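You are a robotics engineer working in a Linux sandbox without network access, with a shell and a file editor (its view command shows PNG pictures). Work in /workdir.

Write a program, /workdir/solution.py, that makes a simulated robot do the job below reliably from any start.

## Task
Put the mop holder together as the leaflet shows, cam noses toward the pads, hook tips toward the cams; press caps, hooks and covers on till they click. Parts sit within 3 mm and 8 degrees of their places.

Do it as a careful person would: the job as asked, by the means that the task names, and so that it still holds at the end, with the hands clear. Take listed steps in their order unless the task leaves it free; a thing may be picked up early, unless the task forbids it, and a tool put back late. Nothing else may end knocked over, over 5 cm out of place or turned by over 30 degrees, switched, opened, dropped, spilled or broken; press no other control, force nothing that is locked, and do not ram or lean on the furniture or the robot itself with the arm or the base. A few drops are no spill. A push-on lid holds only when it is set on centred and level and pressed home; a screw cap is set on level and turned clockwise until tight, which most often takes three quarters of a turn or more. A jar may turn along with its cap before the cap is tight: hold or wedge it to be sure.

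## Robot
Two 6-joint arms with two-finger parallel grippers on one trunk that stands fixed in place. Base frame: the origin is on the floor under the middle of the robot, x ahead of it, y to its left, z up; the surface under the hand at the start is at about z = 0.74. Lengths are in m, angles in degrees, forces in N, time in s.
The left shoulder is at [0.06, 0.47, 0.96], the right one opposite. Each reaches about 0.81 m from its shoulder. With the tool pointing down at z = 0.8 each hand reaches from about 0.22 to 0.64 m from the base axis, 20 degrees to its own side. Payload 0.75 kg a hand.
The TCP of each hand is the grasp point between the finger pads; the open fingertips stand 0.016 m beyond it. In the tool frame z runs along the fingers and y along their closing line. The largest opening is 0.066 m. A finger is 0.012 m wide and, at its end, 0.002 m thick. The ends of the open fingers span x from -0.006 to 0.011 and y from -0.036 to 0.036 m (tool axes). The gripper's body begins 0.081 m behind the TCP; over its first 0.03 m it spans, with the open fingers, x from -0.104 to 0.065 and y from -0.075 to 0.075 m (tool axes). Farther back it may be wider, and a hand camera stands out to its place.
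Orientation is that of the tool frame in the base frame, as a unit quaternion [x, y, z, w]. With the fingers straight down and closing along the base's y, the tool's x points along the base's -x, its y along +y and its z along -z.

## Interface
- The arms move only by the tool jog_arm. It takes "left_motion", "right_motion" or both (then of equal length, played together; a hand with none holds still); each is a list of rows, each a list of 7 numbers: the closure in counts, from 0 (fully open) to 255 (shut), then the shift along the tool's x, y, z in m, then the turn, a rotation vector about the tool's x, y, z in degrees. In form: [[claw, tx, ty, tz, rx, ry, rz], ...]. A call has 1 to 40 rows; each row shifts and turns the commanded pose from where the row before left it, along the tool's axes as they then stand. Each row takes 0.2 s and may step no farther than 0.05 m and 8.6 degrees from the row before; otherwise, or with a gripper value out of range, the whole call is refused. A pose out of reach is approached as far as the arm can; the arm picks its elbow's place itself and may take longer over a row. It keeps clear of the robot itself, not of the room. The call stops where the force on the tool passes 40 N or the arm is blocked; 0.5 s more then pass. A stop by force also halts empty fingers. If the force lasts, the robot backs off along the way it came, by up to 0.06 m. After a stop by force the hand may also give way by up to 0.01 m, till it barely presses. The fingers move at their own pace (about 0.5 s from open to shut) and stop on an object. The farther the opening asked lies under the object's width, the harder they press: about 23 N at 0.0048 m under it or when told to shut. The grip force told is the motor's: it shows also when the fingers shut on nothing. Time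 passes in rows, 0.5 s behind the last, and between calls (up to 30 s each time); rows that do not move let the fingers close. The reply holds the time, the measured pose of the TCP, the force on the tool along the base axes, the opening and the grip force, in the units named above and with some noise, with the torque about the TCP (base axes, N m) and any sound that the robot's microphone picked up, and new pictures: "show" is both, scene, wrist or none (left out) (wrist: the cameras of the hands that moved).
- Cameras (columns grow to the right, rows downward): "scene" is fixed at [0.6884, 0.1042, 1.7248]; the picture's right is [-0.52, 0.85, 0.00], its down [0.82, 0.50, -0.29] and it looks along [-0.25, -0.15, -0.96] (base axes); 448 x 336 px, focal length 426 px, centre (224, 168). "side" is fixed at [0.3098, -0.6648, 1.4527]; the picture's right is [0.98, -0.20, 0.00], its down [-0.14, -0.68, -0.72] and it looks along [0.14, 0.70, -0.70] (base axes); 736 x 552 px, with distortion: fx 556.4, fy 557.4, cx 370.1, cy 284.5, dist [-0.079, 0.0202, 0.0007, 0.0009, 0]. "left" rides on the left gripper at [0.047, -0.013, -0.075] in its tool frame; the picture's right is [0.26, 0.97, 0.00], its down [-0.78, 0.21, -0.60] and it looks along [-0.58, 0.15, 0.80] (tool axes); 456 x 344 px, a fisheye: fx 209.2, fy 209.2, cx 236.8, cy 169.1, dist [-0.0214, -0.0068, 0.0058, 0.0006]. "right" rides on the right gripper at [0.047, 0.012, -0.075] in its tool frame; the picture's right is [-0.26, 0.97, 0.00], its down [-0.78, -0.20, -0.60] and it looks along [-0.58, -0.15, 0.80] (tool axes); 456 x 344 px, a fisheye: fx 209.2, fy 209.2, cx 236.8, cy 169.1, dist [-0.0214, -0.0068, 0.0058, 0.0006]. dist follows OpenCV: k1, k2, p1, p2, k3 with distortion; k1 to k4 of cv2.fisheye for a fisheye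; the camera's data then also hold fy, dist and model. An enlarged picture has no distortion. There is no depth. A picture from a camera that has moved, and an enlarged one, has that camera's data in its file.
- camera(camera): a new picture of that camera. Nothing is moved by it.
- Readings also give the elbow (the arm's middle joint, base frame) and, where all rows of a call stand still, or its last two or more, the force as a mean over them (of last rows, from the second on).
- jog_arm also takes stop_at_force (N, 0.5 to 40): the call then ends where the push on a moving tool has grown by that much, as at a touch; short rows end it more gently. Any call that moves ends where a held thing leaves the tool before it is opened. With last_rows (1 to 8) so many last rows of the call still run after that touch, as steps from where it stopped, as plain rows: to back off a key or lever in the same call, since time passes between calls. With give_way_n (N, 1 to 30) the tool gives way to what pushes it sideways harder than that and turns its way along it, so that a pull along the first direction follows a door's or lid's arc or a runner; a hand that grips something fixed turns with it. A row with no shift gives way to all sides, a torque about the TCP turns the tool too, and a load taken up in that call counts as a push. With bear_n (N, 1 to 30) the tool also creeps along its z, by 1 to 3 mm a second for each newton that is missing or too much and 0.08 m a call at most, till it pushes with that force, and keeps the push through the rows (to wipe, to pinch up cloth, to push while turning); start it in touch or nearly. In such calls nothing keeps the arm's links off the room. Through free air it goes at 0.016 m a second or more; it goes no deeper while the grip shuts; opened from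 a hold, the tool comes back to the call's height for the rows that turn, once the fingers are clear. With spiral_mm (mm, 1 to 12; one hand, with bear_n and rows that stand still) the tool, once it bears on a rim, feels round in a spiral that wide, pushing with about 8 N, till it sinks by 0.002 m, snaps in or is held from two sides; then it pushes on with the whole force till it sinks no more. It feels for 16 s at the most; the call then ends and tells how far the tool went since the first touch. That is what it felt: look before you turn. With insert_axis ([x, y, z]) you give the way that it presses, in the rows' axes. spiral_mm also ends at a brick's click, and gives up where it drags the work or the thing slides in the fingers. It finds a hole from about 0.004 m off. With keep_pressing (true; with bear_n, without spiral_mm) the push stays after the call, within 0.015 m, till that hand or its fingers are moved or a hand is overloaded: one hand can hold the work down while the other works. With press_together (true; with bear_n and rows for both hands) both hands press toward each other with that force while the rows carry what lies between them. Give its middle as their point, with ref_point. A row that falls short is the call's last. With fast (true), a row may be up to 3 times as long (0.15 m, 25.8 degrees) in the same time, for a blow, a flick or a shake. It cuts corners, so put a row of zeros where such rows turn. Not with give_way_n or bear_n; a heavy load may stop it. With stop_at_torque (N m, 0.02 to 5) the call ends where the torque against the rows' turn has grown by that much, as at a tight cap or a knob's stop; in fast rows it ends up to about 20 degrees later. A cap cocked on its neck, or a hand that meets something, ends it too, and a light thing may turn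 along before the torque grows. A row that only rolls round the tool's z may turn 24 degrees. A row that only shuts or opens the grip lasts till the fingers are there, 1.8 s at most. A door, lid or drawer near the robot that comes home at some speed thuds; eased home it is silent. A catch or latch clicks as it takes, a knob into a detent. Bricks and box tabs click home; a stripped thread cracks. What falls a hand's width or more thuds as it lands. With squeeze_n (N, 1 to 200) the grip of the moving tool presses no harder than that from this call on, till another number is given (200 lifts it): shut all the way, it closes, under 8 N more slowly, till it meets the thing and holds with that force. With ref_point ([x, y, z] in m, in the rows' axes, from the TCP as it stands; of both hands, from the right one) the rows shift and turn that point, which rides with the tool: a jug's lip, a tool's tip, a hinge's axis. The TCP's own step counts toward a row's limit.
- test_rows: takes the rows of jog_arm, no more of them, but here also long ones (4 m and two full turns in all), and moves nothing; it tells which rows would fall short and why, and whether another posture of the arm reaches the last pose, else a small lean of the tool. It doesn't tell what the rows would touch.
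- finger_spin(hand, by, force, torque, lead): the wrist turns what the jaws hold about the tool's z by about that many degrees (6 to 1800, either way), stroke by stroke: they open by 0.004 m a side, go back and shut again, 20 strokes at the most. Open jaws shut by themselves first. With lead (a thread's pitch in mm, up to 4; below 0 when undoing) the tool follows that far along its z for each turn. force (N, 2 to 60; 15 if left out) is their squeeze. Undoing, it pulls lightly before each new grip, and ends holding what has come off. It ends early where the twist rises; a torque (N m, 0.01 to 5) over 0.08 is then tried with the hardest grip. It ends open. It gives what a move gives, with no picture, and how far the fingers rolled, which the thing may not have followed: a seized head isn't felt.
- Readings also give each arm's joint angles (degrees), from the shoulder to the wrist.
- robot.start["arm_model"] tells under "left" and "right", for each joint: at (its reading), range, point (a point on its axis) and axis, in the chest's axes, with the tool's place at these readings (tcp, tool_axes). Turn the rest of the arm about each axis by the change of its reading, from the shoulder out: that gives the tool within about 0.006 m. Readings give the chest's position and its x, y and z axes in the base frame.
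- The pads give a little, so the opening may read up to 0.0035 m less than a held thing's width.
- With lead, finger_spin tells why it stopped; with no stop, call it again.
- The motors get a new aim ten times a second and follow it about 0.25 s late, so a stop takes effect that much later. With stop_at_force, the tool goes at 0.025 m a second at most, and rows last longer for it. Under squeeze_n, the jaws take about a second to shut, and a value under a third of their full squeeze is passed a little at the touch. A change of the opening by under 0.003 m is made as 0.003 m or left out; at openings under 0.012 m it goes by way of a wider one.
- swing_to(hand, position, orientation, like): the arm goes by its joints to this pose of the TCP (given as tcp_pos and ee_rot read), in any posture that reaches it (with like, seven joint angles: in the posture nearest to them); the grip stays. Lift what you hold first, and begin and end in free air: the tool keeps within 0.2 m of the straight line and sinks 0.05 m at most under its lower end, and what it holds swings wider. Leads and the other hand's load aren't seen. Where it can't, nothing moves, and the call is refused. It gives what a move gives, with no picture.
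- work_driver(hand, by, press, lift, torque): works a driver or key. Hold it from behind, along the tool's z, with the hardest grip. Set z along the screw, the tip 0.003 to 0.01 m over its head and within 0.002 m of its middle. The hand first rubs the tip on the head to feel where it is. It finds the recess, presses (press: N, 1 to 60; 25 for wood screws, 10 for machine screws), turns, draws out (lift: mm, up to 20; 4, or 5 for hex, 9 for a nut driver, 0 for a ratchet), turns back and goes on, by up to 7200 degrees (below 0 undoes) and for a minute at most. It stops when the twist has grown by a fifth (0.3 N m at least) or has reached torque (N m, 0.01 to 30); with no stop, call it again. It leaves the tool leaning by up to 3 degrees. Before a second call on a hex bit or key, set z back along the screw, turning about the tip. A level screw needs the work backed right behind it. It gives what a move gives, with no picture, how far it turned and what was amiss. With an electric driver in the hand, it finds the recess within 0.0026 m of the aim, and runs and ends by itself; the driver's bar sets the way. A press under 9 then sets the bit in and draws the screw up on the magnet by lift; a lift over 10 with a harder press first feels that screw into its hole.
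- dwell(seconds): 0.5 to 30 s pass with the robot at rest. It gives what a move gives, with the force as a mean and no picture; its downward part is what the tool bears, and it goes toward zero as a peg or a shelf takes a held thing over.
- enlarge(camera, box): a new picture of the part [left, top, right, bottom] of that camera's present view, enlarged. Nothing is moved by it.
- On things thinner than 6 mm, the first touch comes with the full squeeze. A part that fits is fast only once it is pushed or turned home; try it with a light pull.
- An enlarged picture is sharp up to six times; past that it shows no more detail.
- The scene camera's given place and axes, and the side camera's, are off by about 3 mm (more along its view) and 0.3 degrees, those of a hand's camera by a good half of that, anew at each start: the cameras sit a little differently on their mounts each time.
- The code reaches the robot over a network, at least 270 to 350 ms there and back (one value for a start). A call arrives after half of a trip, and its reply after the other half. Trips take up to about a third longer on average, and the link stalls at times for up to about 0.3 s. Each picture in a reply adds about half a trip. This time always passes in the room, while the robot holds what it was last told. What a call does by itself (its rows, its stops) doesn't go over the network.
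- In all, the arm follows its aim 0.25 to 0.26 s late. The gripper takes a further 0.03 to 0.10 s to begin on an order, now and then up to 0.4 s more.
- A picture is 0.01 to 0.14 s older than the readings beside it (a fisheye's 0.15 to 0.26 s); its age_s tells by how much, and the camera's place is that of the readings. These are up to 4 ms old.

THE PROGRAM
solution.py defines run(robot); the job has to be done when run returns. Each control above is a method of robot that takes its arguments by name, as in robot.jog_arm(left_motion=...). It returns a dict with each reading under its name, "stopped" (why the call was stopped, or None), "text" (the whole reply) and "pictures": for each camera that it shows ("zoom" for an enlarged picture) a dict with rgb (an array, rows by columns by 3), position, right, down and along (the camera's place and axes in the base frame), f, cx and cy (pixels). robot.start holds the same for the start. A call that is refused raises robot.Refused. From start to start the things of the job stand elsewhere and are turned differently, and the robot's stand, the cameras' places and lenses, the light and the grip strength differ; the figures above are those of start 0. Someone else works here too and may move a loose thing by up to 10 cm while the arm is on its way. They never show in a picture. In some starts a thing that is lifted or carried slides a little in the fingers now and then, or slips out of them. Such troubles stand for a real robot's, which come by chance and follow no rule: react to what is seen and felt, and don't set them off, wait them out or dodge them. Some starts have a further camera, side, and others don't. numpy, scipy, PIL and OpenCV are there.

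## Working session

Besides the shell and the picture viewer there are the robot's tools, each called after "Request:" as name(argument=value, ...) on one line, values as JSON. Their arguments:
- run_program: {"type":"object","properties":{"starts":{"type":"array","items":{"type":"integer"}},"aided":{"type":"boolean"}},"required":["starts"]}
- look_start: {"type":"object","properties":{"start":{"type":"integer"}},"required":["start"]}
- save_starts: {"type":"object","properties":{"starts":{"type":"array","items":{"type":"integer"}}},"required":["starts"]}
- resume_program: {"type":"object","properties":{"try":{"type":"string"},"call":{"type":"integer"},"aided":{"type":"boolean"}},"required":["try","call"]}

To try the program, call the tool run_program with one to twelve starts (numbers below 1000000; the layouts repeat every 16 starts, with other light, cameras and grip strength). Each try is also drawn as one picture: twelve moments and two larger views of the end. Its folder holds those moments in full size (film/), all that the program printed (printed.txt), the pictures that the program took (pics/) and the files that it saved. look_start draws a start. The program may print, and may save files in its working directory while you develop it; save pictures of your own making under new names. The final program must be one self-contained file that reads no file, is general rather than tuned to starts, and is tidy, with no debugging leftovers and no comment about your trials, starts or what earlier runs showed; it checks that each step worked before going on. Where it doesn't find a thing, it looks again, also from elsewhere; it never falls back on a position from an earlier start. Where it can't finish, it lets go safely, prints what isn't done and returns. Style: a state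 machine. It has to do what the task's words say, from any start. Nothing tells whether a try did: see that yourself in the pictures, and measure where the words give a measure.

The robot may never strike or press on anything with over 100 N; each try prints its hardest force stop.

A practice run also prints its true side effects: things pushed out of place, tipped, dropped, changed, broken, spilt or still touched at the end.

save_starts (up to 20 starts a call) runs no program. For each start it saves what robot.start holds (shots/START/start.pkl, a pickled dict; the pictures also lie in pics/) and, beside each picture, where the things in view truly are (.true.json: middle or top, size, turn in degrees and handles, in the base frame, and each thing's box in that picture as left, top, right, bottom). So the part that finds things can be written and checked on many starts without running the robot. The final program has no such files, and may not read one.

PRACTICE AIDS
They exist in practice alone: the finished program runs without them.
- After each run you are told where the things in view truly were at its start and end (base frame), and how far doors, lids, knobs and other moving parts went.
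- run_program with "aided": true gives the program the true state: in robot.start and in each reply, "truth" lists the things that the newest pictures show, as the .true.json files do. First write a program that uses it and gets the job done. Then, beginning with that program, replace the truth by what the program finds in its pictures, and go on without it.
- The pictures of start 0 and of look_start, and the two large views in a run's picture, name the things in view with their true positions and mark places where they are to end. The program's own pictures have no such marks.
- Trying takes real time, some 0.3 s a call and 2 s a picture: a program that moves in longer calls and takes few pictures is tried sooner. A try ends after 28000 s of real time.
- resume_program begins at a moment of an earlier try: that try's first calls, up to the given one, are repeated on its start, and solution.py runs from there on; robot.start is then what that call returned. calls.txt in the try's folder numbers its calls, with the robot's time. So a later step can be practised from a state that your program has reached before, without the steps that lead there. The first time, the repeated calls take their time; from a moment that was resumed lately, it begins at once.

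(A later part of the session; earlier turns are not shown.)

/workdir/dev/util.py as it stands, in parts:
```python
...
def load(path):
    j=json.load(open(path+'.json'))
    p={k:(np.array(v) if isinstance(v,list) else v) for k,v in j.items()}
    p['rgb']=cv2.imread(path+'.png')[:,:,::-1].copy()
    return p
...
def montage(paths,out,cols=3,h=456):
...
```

```bash
cd /workdir/dev; cat s50_planning.py lib.py util.py p1.py k0.py
```

```text
# ---------------------------------------------------------------------------
# Clearances, and planning who takes a part how
# ---------------------------------------------------------------------------

def surface_points(shape, spacing):
    """Points spread over a shape's walls, about this far apart."""
    points = []
    for solid in shape.solids:
        for low, high in zip(solid.rings, solid.rings[1:]):
            for ring in np.linspace(low, high, 2 + int(np.abs(high - low).max() / spacing)):
                for a, b in zip(ring, np.roll(ring, -1, 0)):
                    count = 1 + int(np.linalg.norm(b - a) / spacing)
                    points.append(np.linspace(a, b, count, endpoint=False))
    return np.vstack(points)


@functools.lru_cache(maxsize=None)
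def hand_points(side, gap_mm):
    """Points on the fingers' ends, and on the rest of the hand."""
    gap = gap_mm * MM
    rest = np.vstack([surface_points(palm_shape(gap), 16 * MM), camera_shape(side).points])
    return surface_points(finger_shape(gap), 6 * MM), rest[rest[:, 2] > -0.15]


class Terrain:
    """Heights of all that stands on the table, on a millimetre grid in the rail's frame."""

    CORNER, SIZE = np.array([-760, -480]), np.array([1520, 860])
    WIDENINGS = (1, 4, 14)
    SURROUNDINGS = Shape(block(BLACK, 130, 520, -9, 45, -495, 15), block(BLACK, 200, 520, -9, 150, -660, 15),
                         block(BLACK, 300, 520, -9, 65, 610, 15))
    PLATFORM = Shape(block(BLACK, 600, 1400, 800, 835, -110, 0))

    def __init__(self, rail, bodies):
        self.to_rail = inv(rail)
        fixed = [(RAIL, rail), (BENCH, rail), (self.SURROUNDINGS, rail), (self.PLATFORM, np.eye(4))]
        outlines = [apply(self.to_rail @ T, solid.points)
                    for shape, T in fixed + bodies for solid in shape.solids]
        behind = (np.arange(self.SIZE[1]) + self.CORNER[1]) * MM - BOARD_HIGH[1]
        self.heights = {}
        for widening in self.WIDENINGS:
            grid = np.full(self.SIZE[::-1], -9 * MM, np.float32)
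            for points in sorted(outlines, key=lambda p: p[:, 2].max()):
                hull = cv2.convexHull(np.rint(points[:, :2] / MM - self.CORNER).astype(np.int32))
                top = float(points[:, 2].max())
                cv2.fillConvexPoly(grid, hull, top)
                cv2.polylines(grid, [hull], True, top, 2 * widening)
            leaflet = 1.75 * (behind + (widening - 12) * MM) - 9 * MM
            self.heights[widening] = np.maximum(grid, leaflet[:, None].astype(np.float32))

    def headroom(self, T, points, widening):
        """For each pose, the least height of the points over the terrain, its things widened so."""
        local = (self.to_rail @ T).astype(np.float32)
        at = local[..., :3, :3] @ points.T.astype(np.float32) + local[..., :3, 3:]
        x, y = (np.clip(at[..., i, :] / MM - self.CORNER[i] + 0.5, 0, self.SIZE[i] - 1).astype(int)
                for i in (0, 1))
        return (at[..., 2, :] - self.heights[widening][y, x]).min(-1)

    def hand_room(self, side, T, gap, roomy=False):
        """How far the hand could sink before it comes too close to something."""
        tips, rest = hand_points(side, int(round(gap / MM)))
        near, far = (4, 14) if roomy else (1, 4)
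        return np.minimum(self.headroom(T, tips, near) - (2.0 if roomy else 0.8) * MM,
                          self.headroom(T, rest, far) - (12 if roomy else 4) * MM)

    def crowding(self, side, T, gaps):
        """Cost of hand poses for lack of room; infinite where the hand would touch something."""
        cost = np.zeros(len(T))
        for gap in np.unique(gaps):
            same = gaps == gap
            cost[same] = np.where(self.hand_room(side, T[same], gap) < 0, np.inf,
                                  1.5 * (self.hand_room(side, T[same], gap, roomy=True) < 0))
        return cost

    def free_spots(self, radius, near, count):
        """Middles of bare patches of the board, those nearest to a point first."""
        bare = (np.abs(self.heights[1]) < 0.5 * MM).astype(np.uint8)
        room = cv2.distanceTransform(bare, cv2.DIST_L2, 5)[::10, ::10] * MM
        rows, columns = np.nonzero(room > radius)
        local = (np.column_stack([columns, rows]) * 10 + self.CORNER) * MM
        spots = apply(inv(self.to_rail), np.column_stack([local, np.zeros(len(local))]))
        merit = np.linalg.norm(spots[:, :2] - near[:2], axis=1) - 3 * np.minimum(room[rows, columns], 0.06)
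        chosen = []
        for spot in spots[np.argsort(merit)]:
            if len(chosen) < count and all(np.linalg.norm(spot - other) > 0.045 for other in chosen):
                chosen.append(spot)
        return chosen


MAX_GAP = 0.066
REACH_IN_PLAY, LET_GO_PLAY = 14 * MM, 5 * MM   # how much wider than a part the fingers stand


def opening(width, play):
    return np.minimum(width + play, MAX_GAP)


@dataclass
class Plan:
    """The next move of a part: this arm takes it with this grasp, to its seat or to a stopover."""
    arm: object
    grasp: np.ndarray
    width: float
    goal: np.ndarray
    final: bool
    cost: float


class Planner:
    """Finds the cheapest chain of moves that brings a part to a seat.

    Where no one grasp of one arm will do, the part is set down on the board in between,
    which hands it to the other arm or turns it over.
    """

    MOVE_COST, SEAT_WEIGHT, MOST_MOVES = 5.0, 2.0, 4

    def __init__(self, arms, terrain, kind, seat):
        self.arms, self.terrain, self.kind = arms, terrain, kind
        self.seats = seat @ pose(rot("z", kind.turns))
        between = np.mean([arm.chain.shoulder for arm in arms], 0) + (0.32, 0, 0)
        spots = terrain.free_spots(kind.shape.radius + 12 * MM, between, 4)
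        self.stopovers = np.array([kind.lying(rot("z", yaw) @ rest, spot, spot[2]) for spot in spots
                                   for rest in kind.rests for yaw in range(0, 360, 20)]).reshape(-1, 4, 4)

    def hand_cost(self, arm, hands, gaps):
        cost = posture_cost(arm.calibration, hands)
        usable = np.isfinite(cost)
        cost[usable] += self.terrain.crowding(arm.side, hands[usable], gaps[usable])
        return cost

    def from_table(self, start, avoid=()):
        """The first move for a part that lies at start. Grasps in avoid, as (arm, pose), cost extra."""
        kind = self.kind
        places = np.vstack([start[None], self.seats, self.stopovers])
        is_seat = np.r_[False, [True] * len(self.seats), [False] * len(self.stopovers)].astype(bool)
        cost = np.full((len(places), len(self.arms), len(kind.grasps)), np.inf)
        for number, place in enumerate(places):
            hands = place @ kind.grasps
            roll = np.abs(hands[:, 2, 1])
            fit = (hands[:, 2, 2] < -0.45) & (roll < (0.45 if number == 0 else 0.05))
            for a, arm in enumerate(self.arms):
                cost[number, a, fit] = posture_cost(arm.calibration, hands[fit]) + 6 * roll[fit]
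        for arm, grasp in avoid:
            alike = np.linalg.norm(to_twist(inv(grasp) @ kind.grasps)[:, 3:], axis=1) < 25 * DEG
            cost[0, self.arms.index(arm), alike] += 2.0
        weight = np.where(is_seat, self.SEAT_WEIGHT, 1.0)[:, None, None]
        unchecked = set(range(len(places)))
        while True:
            total, route, (a, g) = self._cheapest(cost * weight, is_seat)
            if not np.isfinite(total):
                return None
            if not unchecked & set(route):
                return Plan(self.arms[a], kind.grasps[g], kind.widths[g], places[route[1]],
                            is_seat[route[1]], total)
            for number in unchecked & set(route):
                unchecked.remove(number)
                gaps = opening(kind.widths, LET_GO_PLAY if is_seat[number] else REACH_IN_PLAY)
                for arm, row in zip(self.arms, cost[number]):
                    fit = np.isfinite(row)
                    row[fit] += self.terrain.crowding(arm.side, places[number] @ kind.grasps[fit], gaps[fit])

    def _cheapest(self, cost, is_seat):
        """Total cost, places passed and first (arm, grasp) of the best chain from place 0 to a seat."""
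        flat = cost.reshape(len(cost), -1)
        own = np.tile(self.kind.costs, len(self.arms)) + self.MOVE_COST
        holding, origin = flat[0] + own, np.zeros(flat.shape[1], int)
        best, history = (np.inf, [0], (0, 0)), []
        for _ in range(self.MOST_MOVES):
            if holding.min() >= best[0]:
                break
            arriving = flat + holding
            history.append((origin, arriving.argmin(1)))
            arrived = arriving.min(1)
            end = np.where(is_seat, arrived, np.inf).argmin()
            if is_seat[end] and arrived[end] < best[0]:
                route = [end]
                for came_from, held_by in reversed(history):
                    hold = held_by[route[0]]
                    route.insert(0, came_from[hold])
                best = arrived[end], route, np.unravel_index(hold, cost.shape[1:])
            leaving = flat + np.where(is_seat, np.inf, arrived)[:, None]
            holding, origin = leaving.min(0) + own, leaving.argmin(0)
        return best

    def from_hand(self, arm, grasp, width, wanted):
        """Where a part can go as it now sits in the fingers: the wanted pose, its seat or a stopover."""
        places = np.vstack([wanted[None], self.seats, self.stopovers])
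        cost = self.hand_cost(arm, places @ grasp, np.full(len(places), opening(width, LET_GO_PLAY)))
        cost[1:] += 20
        cost[1 + len(self.seats):] += 40 - 10 * self.stopovers[:, 2, 2]
        goal = places[cost.argmin()]
        final = np.linalg.norm(goal[:3, 3] - self.seats[0, :3, 3]) < MM
        return Plan(arm, grasp, width, goal, final, cost.min()) if np.isfinite(cost.min()) else None
import glob,json,pickle,time,os,sys
for f in sorted(glob.glob('/workdir/dev/s[0-9]*_*.py')): exec(compile(open(f).read(),f,'exec'))
from util import load,save,montage
np.set_printoptions(precision=2,suppress=True,linewidth=200)
U=np.array([1000]*3+[1/DEG]*3)
NAMES={'grip cam':CAM,'grip pad':PAD,'cam cap':CAP,'tool hook':HOOK,'screw cover':COVER}
def truth(s):
    T={}
    for c in ['scene','side','left','right']:
        for x in json.load(open(f'/workdir/shots/{s}/pics/000_{c}.true.json'))['things']:
            if x['name'] in NAMES: T[(x['name'],tuple(x['centre']))]=x
    h=max([k[1] for k in T if k[0]=='tool hook'],key=lambda c:c[1])
    rail=pose(rot('z',-90),(h[0]+0.095,h[1]+0.18,0.749));out=[]
    for x in T.values():
        k=NAMES[x['name']];R=rot('z',x['yaw'])
        if x['tilt']>60: R=R@rot('y',90)
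        out.append((k,pose(R,x['centre']-R@k.shape.centre),x))
    return rail,out
def overlay(view,bodies,others=(),k=2):
    im=cv2.resize(np.clip(view.rgb,0,255).astype(np.uint8),None,fx=k,fy=k,interpolation=cv2.INTER_CUBIC)
    for i,(s,T) in enumerate(bodies):
        e=visible_edges(view,s,T,list(others)+[b for j,b in enumerate(bodies) if j!=i],2.5)
        for p in e.pixels: cv2.circle(im,tuple(((p*k+(k-1)/2)*16).round().astype(int)),10,(255,0,255) if s is RAIL else (0,255,255),-1,cv2.LINE_AA,4)
    return im
import json, numpy as np, cv2
def load(path):
    j=json.load(open(path+'.json'))
    p={k:(np.array(v) if isinstance(v,list) else v) for k,v in j.items()}
    p['rgb']=cv2.imread(path+'.png')[:,:,::-1].copy()
    return p
def save(path,rgb): cv2.imwrite(path,np.ascontiguousarray(rgb[:,:,::-1]) if rgb.ndim==3 else rgb)
def ray(p,u,v):
    d=p['along']+p['right']*(u-p['cx'])/p['f']+p['down']*(v-p['cy'])/p['f']
    return d/np.linalg.norm(d)
def onz(p,u,v,z):
    d=ray(p,u,v); return p['position']+d*(z-p['position'][2])/d[2]
def proj(p,X):
    d=np.asarray(X)-p['position']
    z=d@p['along']
    return np.stack([p['cx']+p['f']*(d@p['right'])/z,p['cy']+p['f']*(d@p['down'])/z],-1)
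def montage(paths,out,cols=3,h=456):
    ims=[cv2.imread(p) if isinstance(p,str) else p[:,:,::-1] for p in paths]
    ims=[cv2.resize(i,(int(i.shape[1]*h/i.shape[0]),h),interpolation=cv2.INTER_CUBIC if i.shape[0]<h else cv2.INTER_AREA) for i in ims]
    w=max(i.shape[1] for i in ims);rows=(len(ims)+cols-1)//cols
    W=np.zeros((rows*h,cols*w,3),np.uint8)
    for k,i in enumerate(ims):
        if isinstance(paths[k],str): cv2.putText(i,paths[k].split('/')[-1][:-4],(3,14),0,0.5,(0,255,255),1)
        W[k//cols*h:k//cols*h+h,k%cols*w:k%cols*w+i.shape[1]]=i
    cv2.imwrite(out,W)
from lib import *
class A:
    def __init__(s,side): s.side=side;s.chain=Chain(side,np.array([0.06,0.47 if side=='left' else -0.47,0.96]));s.calibration=Calibration(s.chain)
arms=[A('left'),A('right')]
for s in map(int,sys.argv[1:]):
    rail,parts=truth(s);parts=[[k,T] for k,T,_ in parts];print('START',s,rail[:2,3]);t=time.time()
    for kind in KINDS:
        mine=sorted([p for p in parts if p[0] is kind],key=lambda p:-p[1][1,3])
        for p,pl in zip(mine,kind.places):
            seat=rail@pose(p=np.array([*pl,kind.level])*MM);o=''
            for leg in range(4):
                ter=Terrain(rail,[(q[0].shape,q[1]) for q in parts if q is not p])
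                plan=Planner(arms,ter,kind,seat).from_table(p[1])
                if not plan: o+=' NONE';break
                H=plan.goal@plan.grasp;H0=p[1]@plan.grasp
                tl=lambda H:np.degrees(np.arctan2(-H[2,0],-H[2,2]))
                o+=' | %s c%.1f w%.0f tilt %.0f>%.0f'%(plan.arm.side[0],plan.cost,plan.width*1000,tl(H0),tl(H));p[1]=plan.goal
                if plan.final: o+=' q'+str(plan.arm.chain.joints(H).round().astype(int));break
            p[1]=seat;print('  ',kind.name,pl[0],o)
    print(time.time()-t)
import numpy as np, pickle, time
from scipy.spatial.transform import Rotation
SIGN={'right':1.0,'left':-1.0}
def rot(axis,deg):
    return Rotation.from_euler(axis,deg,degrees=True).as_matrix()
def pose(R=None,p=(0,0,0)):
    T=np.eye(4)
    if R is not None: T[:3,:3]=R
    T[:3,3]=p
    return T
inv=np.linalg.inv
def fk(side,q):
    s=SIGN[side]
    return pose(rot('z',s*q[0])@rot('y',q[1]),(0.06,-0.47*s,0.96))@pose(rot('y',q[2]),(0.0595,0,0.3))@pose(rot('z',s*q[3])@rot('y',q[4])@rot('z',s*q[5]),(0,0,0.3))@pose(None,(0,0,0.1997))
def ik(side,T):
    s=SIGN[side]
    w=T[:3,3]-0.1997*T[:3,2]-np.array((0.06,-0.47*s,0.96))
    a=np.hypot(0.0595,0.3);off=np.degrees(np.arctan2(0.0595,0.3));d=np.linalg.norm(w)
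    c=(d*d-a*a-0.09)/(0.6*a)
    if c>1: return None
    e=np.arccos(c);q1=np.degrees(np.arctan2(w[1],w[0]))
    q2=np.degrees(np.arctan2(np.hypot(w[0],w[1]),w[2])-np.arctan2(0.3*np.sin(e),a+0.3*np.cos(e)))-off;q3=np.degrees(e)+off
    W=(rot('z',q1)@rot('y',q2+q3)).T@T[:3,:3]
    x=Rotation.from_matrix(W).as_euler('ZYZ',degrees=True)
    return np.array([s*q1,q2,q3,s*x[0],x[1],s*x[2]])
def tool(p,yaw,tilt):
    return pose(rot('z',yaw)@rot('y',180-tilt),p)
LOG=[]
def strip(r):
    o={k:v for k,v in r.items() if k not in('pictures',)}
    o['pictures']={c:{a:b for a,b in p.items()} for c,p in r.get('pictures',{}).items()}
    return o
class Arm:
    def __init__(s,robot,side):
        s.robot=robot;s.side=side;s.r=robot.start;s.T=s.read();s.claw=0
    def read(s): return pose(Rotation.from_quat(s.r[s.side+'_ee_rot']).as_matrix(),s.r[s.side+'_tcp_pos'])
    def play(s,Ts,tag='',**kw):
        rows=[]
        for T in Ts:
            D=inv(s.T)@T;s.T=T
            rows.append([s.claw]+[float(x) for x in D[:3,3]]+[float(x) for x in Rotation.from_matrix(D[:3,:3]).as_rotvec(degrees=True)])
        for i in range(0,len(rows),40): s.r=s.robot.jog_arm(**{s.side+'_motion':rows[i:i+40]},**kw)
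        if s.r['stopped']: print('STOP',s.r['stopped'])
        LOG.append(dict(tag=tag,side=s.side,Ts=Ts,r=strip(s.r)))
    def go(s,T,hold=0,**kw):
        a=ik(s.side,s.T);b=ik(s.side,T)
        if b is None or b[1]>68 or abs(b[5])>172 or b[4]>124: print('skip',b);return False
        n=1
        while True:
            Ts=[fk(s.side,a+(b-a)*i/n) for i in range(n+1)]
            D=[inv(x)@y for x,y in zip(Ts,Ts[1:])]
            if max(np.linalg.norm(d[:3,3]) for d in D)<0.035 and max(Rotation.from_matrix(d[:3,:3]).magnitude() for d in D)<0.145:break
            n+=1
        for T in Ts[1:-1]: T[2,3]=max(T[2,3],0.82)
        s.play(Ts[1:]+[Ts[-1]]*hold,**kw);return True
    def pic(s,tag='pic'):
        r=s.robot.camera(camera=s.side);LOG.append(dict(tag=tag,side=s.side,Ts=[s.T],r=strip(r),last=strip(s.r)))
    def zoom(s,box,cam=None,tag='zoom'):
        r=s.robot.enlarge(camera=cam or s.side,box=[int(b) for b in box]);LOG.append(dict(tag=tag,side=s.side,Ts=[s.T],r=strip(r),last=strip(s.r)))
def proj(p,X):
    d=np.array(X)-p['position']
    return np.array([p['cx']+p['f']*(d@p['right'])/(d@p['along']),p['cy']+p['f']*(d@p['down'])/(d@p['along'])])
```

View /workdir/start0/pics/000_side.png

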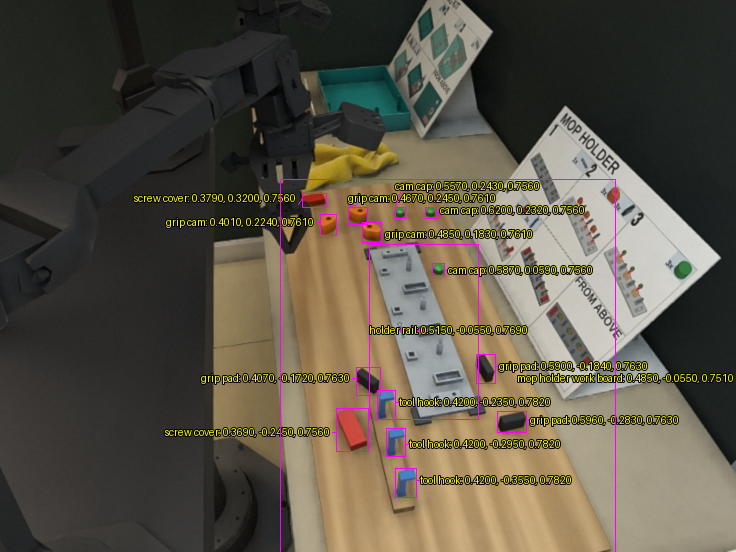

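```bash
cd /workdir; ls runs runs/005_start1 shots/1 shots/1/pics; cat runs/005_start1/printed.txt | tail -20; cat solution.py | tail -70; python3 -c "
import pickle
s=pickle.load(open('shots/1/start.pkl','rb'))
for k,v in s.items():
    if k=='pictures': print({c:{a:(b if a!='rgb' else b.shape) for a,b in p.items()} for c,p in v.items()})
    else: print(k,str(v)[:600])
"; cat shots/1/pics/000_scene.true.json | head -c 1500
```

```text
runs:
002_start0
003_start0
004_start0
005_start1

runs/005_start1:
calls.txt
film
film.png
log.pkl
pics
printed.txt
solution.py

shots/1:
pics
start.pkl

shots/1/pics:
000_left.json
000_left.png
000_left.true.json
000_right.json
000_right.png
000_right.true.json
000_scene.json
000_scene.png
000_scene.true.json
000_side.json
000_side.png
000_side.true.json
0 0.0659 0.0 274.6
50 0.0529 0.0 275.8
100 0.04 0.1 277.1
150 0.027 0.1 278.4
200 0.014 0.0 279.8
230 0.0059 0.1 281.0
200 0.014 0.0 282.3
150 0.027 0.0 283.6
100 0.04 0.1 284.9
50 0.0529 0.1 286.2
0 0.0659 0.2 287.3
    e=np.arccos(c);q1=np.degrees(np.arctan2(w[1],w[0]))
    q2=np.degrees(np.arctan2(np.hypot(w[0],w[1]),w[2])-np.arctan2(0.3*np.sin(e),a+0.3*np.cos(e)))-off;q3=np.degrees(e)+off
    W=(rot('z',q1)@rot('y',q2+q3)).T@T[:3,:3]
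    x=Rotation.from_matrix(W).as_euler('ZYZ',degrees=True)
    return np.array([s*q1,q2,q3,s*x[0],x[1],s*x[2]])
def tool(p,yaw,tilt):
    return pose(rot('z',yaw)@rot('y',180-tilt),p)
LOG=[]
def strip(r):
    o={k:v for k,v in r.items() if k not in('pictures',)}
    o['pictures']={c:{a:b for a,b in p.items()} for c,p in r.get('pictures',{}).items()}
    return o
class Arm:
    def __init__(s,robot,side):
        s.robot=robot;s.side=side;s.r=robot.start;s.T=s.read();s.claw=0
    def read(s): return pose(Rotation.from_quat(s.r[s.side+'_ee_rot']).as_matrix(),s.r[s.side+'_tcp_pos'])
    def play(s,Ts,tag='',**kw):
        rows=[]
        for T in Ts:
            D=inv(s.T)@T;s.T=T
            rows.append([s.claw]+[float(x) for x in D[:3,3]]+[float(x) for x in Rotation.from_matrix(D[:3,:3]).as_rotvec(degrees=True)])
        for i in range(0,len(rows),40): s.r=s.robot.jog_arm(**{s.side+'_motion':rows[i:i+40]},**kw)
        if s.r['stopped']: print('STOP',s.r['stopped'])
        LOG.append(dict(tag=tag,side=s.side,Ts=Ts,r=strip(s.r)))
    def go(s,T,hold=0,**kw):
        a=ik(s.side,s.T);b=ik(s.side,T)
        if b is None or b[1]>68 or abs(b[5])>172 or b[4]>124: print('skip',b);return False
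        n=1
        while True:
            Ts=[fk(s.side,a+(b-a)*i/n) for i in range(n+1)]
            D=[inv(x)@y for x,y in zip(Ts,Ts[1:])]
            if max(np.linalg.norm(d[:3,3]) for d in D)<0.035 and max(Rotation.from_matrix(d[:3,:3]).magnitude() for d in D)<0.145:break
            n+=1
        for T in Ts[1:-1]: T[2,3]=max(T[2,3],0.82)
        s.play(Ts[1:]+[Ts[-1]]*hold,**kw);return True
    def pic(s,tag='pic'):
        r=s.robot.camera(camera=s.side);LOG.append(dict(tag=tag,side=s.side,Ts=[s.T],r=strip(r),last=strip(s.r)))
    def zoom(s,box,cam=None,tag='zoom'):
        r=s.robot.enlarge(camera=cam or s.side,box=[int(b) for b in box]);LOG.append(dict(tag=tag,side=s.side,Ts=[s.T],r=strip(r),last=strip(s.r)))
def proj(p,X):
    d=np.array(X)-p['position']
    return np.array([p['cx']+p['f']*(d@p['right'])/(d@p['along']),p['cy']+p['f']*(d@p['down'])/(d@p['along'])])
def run(robot):
    try: main(robot)
    finally: pickle.dump(LOG,open('log.pkl','wb'))
def main(robot):
    L=Arm(robot,'left');R=Arm(robot,'right');rng=np.random.default_rng(0)
    side=robot.start['pictures']['side']
    for A,B,s in ((R,L,1),(L,R,-1)):
        B.go(tool([0.3,0.5*s,1.05],0,0))
        y0=-0.17 if s>0 else 0.12
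        for p,yaw,tilt in [([0.5,y0,0.9],0,0),([0.48,y0,0.83],0,0),([0.52,y0,0.84],0,20),([0.53,y0+0.06*s,0.84],0,35),([0.5,y0,0.84],-60,0),([0.4,y0-0.1*s,0.86],30,0),([0.53,y0+0.08*s,0.84],60,30),([0.48,y0,0.84],90,0),([0.48,y0,0.84],180,0),([0.53,y0+0.06*s,0.85],180,-30),([0.53,y0+0.1*s,0.85],200,-35)]:
            if A.go(tool(p,yaw*s,tilt),hold=1,tag='big'): A.pic()
            if (yaw,tilt) in((0,20),(180,-30)):
                A.zoom([137,50,337,250])
                T0=A.T.copy()
                for i in range(30):
                    T=A.T.copy();T[:3,3]+=rng.normal(0,0.002,3)-0.15*(T[:3,3]-T0[:3,3])
                    A.play([T]*(1 if i<15 else 3),tag='small')
                    if i>=24: A.pic()
        A.go(tool([0.45,y0-0.05*s,0.9],0,0))
        if s<0:
            for yaw,claw in((0,0),(-90,0),(-90,255),(0,255)):
                A.claw=claw
                A.go(tool([0.42,0.1,0.9],yaw+12,0),hold=2)
                u=proj(side,[0.42,0.1,1.0]);A.zoom([u[0]-160,max(0,u[1]-120),u[0]+160,max(0,u[1]-120)+240],cam='side',tag='hand')
                u=proj(side,[0.42,0.1,0.93]);A.zoom([u[0]-70,u[1]-52,u[0]+70,u[1]+52],cam='side',tag='hand')
            A.zoom([137,50,337,250]);A.pic()
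            for c in (0,50,100,150,200,230,200,150,100,50,0):
                A.claw=c;A.play([A.T]);print(c,A.r['left_finger_gap'],A.r['left_finger_force'],A.r['clock'])
stopped None
text clock: 0.0
left_tcp_pos: [0.3754, 0.1825, 1.0083]
left_ee_rot: [0.001, 1.0, 0.007, -0.006]
left_contact_force: [0.8, -0.1, -0.6]
left_torque: [0.0, -0.05, 0.0]
left_finger_gap: 0.0659
left_finger_force: 0.1
left_joint angles: [42.4, 14.3, 0.0, 81.1, -0.1, 85.7, 42.2]
left_elbow: [0.1571, 0.381, 1.2361]
right_tcp_pos: [0.2706, -0.0998, 1.0751]
right_ee_rot: [-0.003, 1.0, -0.008, -0.004]
right_contact_force: [1.2, 0.7, 1.2]
right_torque: [0.03, -0.02, 0.04]
right_finger_gap: 0.0659
right_finger_force: 0.0
right_joint angles: [60.4, 14.3, 0.0, 68.2, 0.0, 98.5, 60.1]
right_elbow: [0.1249, -0.355, 
clock 0.0
left_tcp_pos [0.3754, 0.1825, 1.0083]
left_ee_rot [0.001, 1.0, 0.007, -0.006]
left_contact_force [0.8, -0.1, -0.6]
left_torque [0.0, -0.05, 0.0]
left_finger_gap 0.0659
left_finger_force 0.1
left_joint angles [42.4, 14.3, 0.0, 81.1, -0.1, 85.7, 42.2]
left_elbow [0.1571, 0.381, 1.2361]
right_tcp_pos [0.2706, -0.0998, 1.0751]
right_ee_rot [-0.003, 1.0, -0.008, -0.004]
right_contact_force [1.2, 0.7, 1.2]
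right_torque [0.03, -0.02, 0.04]
right_finger_gap 0.0659
right_finger_force 0.0
right_joint angles [60.4, 14.3, 0.0, 68.2, 0.0, 98.5, 60.1]
right_elbow [0.1249, -0.355, 1.236]
chest position [0.0001, 0.0001, 0.9602]
chest axes [[1.0, 0.0, 0.0], [0.0, 1.0, 0.0], [0.0, 0.0, 1.0]]
{'scene': {'position': array([ 0.4324, -0.1018,  1.8232]), 'right': array([ 0.9973, -0.0733,  0.    ]), 'down': array([-0.073 , -0.992 , -0.1028]), 'along': array([ 0.0075,  0.1025, -0.9947]), 'f': 297.8, 'cx': 224.0, 'cy': 168.0, 'age_s': 0.056, 'rgb': (336, 448, 3)}, 'right': {'position': array([ 0.224 , -0.0848,  1.1507]), 'right': array([ 0.2518,  0.9676, -0.019 ]), 'down': array([ 0.7819, -0.1917,  0.5932]), 'along': array([ 0.5703, -0.1642, -0.8048]), 'f': 209.2, 'cx': 236.8, 'cy': 169.1, 'fy': 209.2, 'dist': array([-0.0214, -0.0068,  0.0058,  0.0006]), 'model': 'fisheye', 'age_s': 0.184, 'rgb': (344, 456, 3)}, 'left': {'position': array([0.3294, 0.1685, 1.085 ]), 'right': array([-0.2539,  0.9672,  0.0144]), 'down': array([0.7834, 0.1969, 0.5895]), 'along': array([ 0.5672,  0.161 , -0.8077]), 'f': 209.2, 'cx': 236.8, 'cy': 169.1, 'fy': 209.2, 'dist': array([-0.0214, -0.0068,  0.0058,  0.0006]), 'model': 'fisheye', 'age_s': 0.206, 'rgb': (344, 456, 3)}, 'side': {'position': array([0.2698, 0.8253, 1.2042]), 'right': array([-0.9827, -0.1853,  0.    ]), 'down': array([-0.0758,  0.4021, -0.9125]), 'along': array([ 0.169 , -0.8967, -0.4092]), 'f': 661.3, 'cx': 370.1, 'cy': 284.5, 'fy': 662.4, 'dist': array([-0.079 ,  0.0202,  0.0007,  0.0009,  0.    ]), 'model': 'radial', 'age_s': 0.081, 'rgb': (552, 736, 3)}}
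arm_model {'left': {'at': [42.39, 14.29, 0.0, 81.07, -0.06, 85.69, 42.24], 'range': [[-175.0, 175.0], [-104.0, 70.0], [0.0, 0.0], [2.0, 178.0], [-175.0, 175.0], [-105.0, 126.0], [-175.0, 175.0]], 'point': [[0.06, 0.47, -0.048], [0.06, 0.47, 0.0], [0.06, 0.47, 0.0], [0.1573, 0.3812, 0.276], [0.3044, 0.2469, 0.2573], [0.3779, 0.1798, 0.248], [0.3766, 0.1812, 0.1432]], 'axis': [[0.0, 0.0, -1.0], [0.6742, 0.7386, 0.0], [0.0, 0.0, 0.0], [0.6742, 0.7386, 0.0], [-0.7354, 0.6712, 0.0935], [0.6742, 0.7385, 0.0011], [0.0128, -0.0132, 0.9998]], 'slides': [False, False, False, False, False, False, False], 'tcp': [0
{"time_s": 0.0, "things": [{"name": "grip cam", "centre": [0.529, 0.347, 0.761], "size": [0.039, 0.028, 0.024], "yaw": -100.0, "tilt": 0, "foot_top_z": [0.749, 0.773], "box": [235, 68, 243, 80]}, {"name": "grip pad", "centre": [0.574, -0.393, 0.763], "size": [0.012, 0.036, 0.028], "yaw": -84.0, "tilt": 0, "foot_top_z": [0.749, 0.777], "box": [263, 276, 275, 283]}, {"name": "grip cam", "centre": [0.423, 0.29, 0.761], "size": [0.039, 0.028, 0.024], "yaw": -90.0, "tilt": 0, "foot_top_z": [0.749, 0.773], "box": [207, 85, 215, 97]}, {"name": "grip pad", "centre": [0.565, -0.302, 0.763], "size": [0.012, 0.036, 0.028], "yaw": 143.0, "tilt": 0, "foot_top_z": [0.749, 0.777], "box": [260, 247, 268, 259]}, {"name": "grip cam", "centre": [0.635, 0.294, 0.761], "size": [0.039, 0.028, 0.024], "yaw": 94.0, "tilt": 0, "foot_top_z": [0.749, 0.773], "box": [265, 79, 273, 92]}, {"name": "grip pad", "centre": [0.639, -0.276, 0.763], "size": [0.012, 0.036, 0.028], "yaw": 179.0, "tilt": 0, "foot_top_z": [0.749, 0.777], "box": [282, 238, 287, 250]}, {"name": "cam cap", "centre": [0.401, 0.19, 0.756], "size": [0.021, 0.021, 0.014], "yaw": 46.0, "tilt": 0, "foot_top_z": [0.749, 0.763], "box": [204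, 115, 210, 122]}, {"name": "cam cap", "centre": [0.585, 0.276, 0.756], "size": [0.021, 0.021, 0.014], "yaw": 12.0, "tilt": 0, "foot_top_z": [0.749, 0.763]}, {"name": "cam cap", "centre": [0.326, 0.076, 0.756], "size": [0.021, 0.021, 0.014], "yaw": 40.0, "tilt": 0, "foot_top_z": [0.749, 0.763], "box": [186, 
```

```bash
cd /workdir/dev; cat > /tmp/a.py <<'E'
import sys;sys.path.insert(0,'/workdir/dev')
from lib import *
for s in range(16):
    st=pickle.load(open(f'/workdir/shots/{s}/start.pkl','rb'));P=st['pictures']
    print(s,P['scene']['position'],P['scene']['f'],P['side']['position'] if 'side' in P else None,P['side']['f'] if 'side' in P else '',np.array(st['left_tcp_pos']),np.array(st['right_tcp_pos']))
for f in sorted(glob.glob('/workdir/runs/002_start0/pics/*zoom*.json'))[:12]:
    p=load(f[:-5]);print(f[-14:],p['rgb'].shape,p['f'],p['cx'],p['cy'],p['position'],p['along'])
E
python3 /tmp/a.py; head -20 ../runs/002_start0/calls.txt
```

```text
0 [0.69 0.1  1.72] 425.6 [ 0.31 -0.66  1.45] 556.4 [0.3  0.18 1.07] [ 0.32 -0.15  1.05]
1 [ 0.43 -0.1   1.82] 297.8 [0.27 0.83 1.2 ] 661.3 [0.38 0.18 1.01] [ 0.27 -0.1   1.08]
2 [ 0.2 -0.3  2.1] 442.4 [ 0.33 -0.68  1.47] 584.5 [0.36 0.22 0.99] [ 0.33 -0.11  1.01]
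3 [0.27 0.21 1.81] 426.9 [ 0.32 -0.54  1.52] 578.7 [0.33 0.25 1.07] [ 0.28 -0.05  1.07]
4 [0.28 0.04 1.96] 422.8 [-0.84 -1.17  2.3 ] 693.9 [0.34 0.71 0.99] [ 0.37 -0.18  1.  ]
5 [ 0.11 -0.22  2.12] 461.6 [0.22 0.66 1.52] 604.9 [0.27 0.1  1.07] [ 0.33 -0.13  0.99]
6 [ 0.68 -0.52  1.51] 385.5 [ 0.07 -0.8   1.73] 693.9 [0.46 0.37 0.99] [ 0.29 -0.03  1.03]
7 [ 0.66 -0.04  1.82] 402.9 [0.23 0.59 1.68] 578.0 [0.41 0.28 1.04] [ 0.34 -0.1   1.03]
8 [-0.13 -0.96  1.59] 461.6 [ 0.6  -0.75  1.4 ] 628.3 [0.43 0.26 1.01] [ 0.28 -0.06  1.04]
9 [ 0.47 -0.07  2.18] 461.6 [-0.    0.84  1.84] 693.9 [0.36 0.26 1.06] [ 0.35 -0.05  0.96]
10 [ 0.66 -0.07  1.93] 427.6 [-0.4  -1.55  2.21] 693.9 [0.32 0.72 1.03] [ 0.32 -0.15  1.04]
11 [0.71 0.17 1.76] 342.6 [ 0.19 -0.72  1.49] 638.0 [0.33 0.13 1.03] [ 0.32 -0.15  1.07]
12 [ 0.15 -0.24  1.83] 343.3 [ 0.03 -1.17  1.58] 693.9 [0.33 0.12 1.05] [ 0.32 -0.16  1.05]
13 [ 0.65 -0.02  1.82] 415.9 [ 0.03 -0.6   1.95] 693.9 [0.47 0.34 1.  ] [ 0.33 -0.11  1.04]
14 [-0.09 -0.24  2.08] 461.6 [0.22 0.45 1.65] 576.7 [0.32 0.14 1.  ] [ 0.4  -0.26  1.02]
15 [0.68 0.09 1.8 ] 356.1 [ 0.16 -0.74  1.39] 674.9 [0.32 0.15 1.04] [ 0.34 -0.1   1.04]
/001_zoom.json (550, 736, 3) 985.9 21.7 339.4 [ 0.31 -0.66  1.45] [ 0.14  0.7  -0.7 ]
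/002_zoom.json (550, 736, 3) 3367.1 -64.3 -305.5 [ 0.31 -0.66  1.45] [ 0.14  0.7  -0.7 ]
/003_zoom.json (550, 736, 3) 3396.6 74.2 82.3 [ 0.31 -0.66  1.45] [ 0.14  0.7  -0.7 ]
/004_zoom.json (550, 736, 3) 3399.8 184.5 406.8 [ 0.31 -0.66  1.45] [ 0.14  0.7  -0.7 ]
/005_zoom.json (550, 736, 3) 3341.4 223.2 -639.9 [ 0.31 -0.66  1.45] [ 0.14  0.7  -0.7 ]
/006_zoom.json (550, 736, 3) 3389.9 387.1 668.8 [ 0.31 -0.66  1.45] [ 0.14  0.7  -0.7 ]
/007_zoom.json (336, 448, 3) 2508.7 624.8 194.5 [0.69 0.1  1.72] [-0.25 -0.15 -0.96]
/008_zoom.json (336, 448, 3) 2508.7 341.9 23.6 [0.69 0.1  1.72] [-0.25 -0.15 -0.96]
/009_zoom.json (336, 448, 3) 2508.7 47.2 -153.3 [0.69 0.1  1.72] [-0.25 -0.15 -0.96]
/010_zoom.json (336, 448, 3) 2508.7 689.7 506.9 [0.69 0.1  1.72] [-0.25 -0.15 -0.96]
/011_zoom.json (336, 448, 3) 2508.7 -318.3 -259.4 [0.69 0.1  1.72] [-0.25 -0.15 -0.96]
/012_zoom.json (456, 456, 3) 353.7 14.1 -7.5 [ 0.27 -0.13  1.13] [ 0.57 -0.16 -0.81]
1 0.2 s enlarge
2 0.7 s enlarge
3 1.1 s enlarge
4 1.6 s enlarge
5 2.1 s enlarge
6 2.5 s enlarge
7 3.0 s enlarge
8 3.5 s enlarge
9 3.9 s enlarge
10 4.4 s enlarge
11 4.9 s enlarge
12 5.3 s enlarge
```

```bash
cd /workdir/dev; python3 -c "
from util import *
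montage(['../shots/1/pics/000_left.png','../shots/1/pics/000_right.png'],'/tmp/m.png',2,344)"
```

```text
(no output)
```

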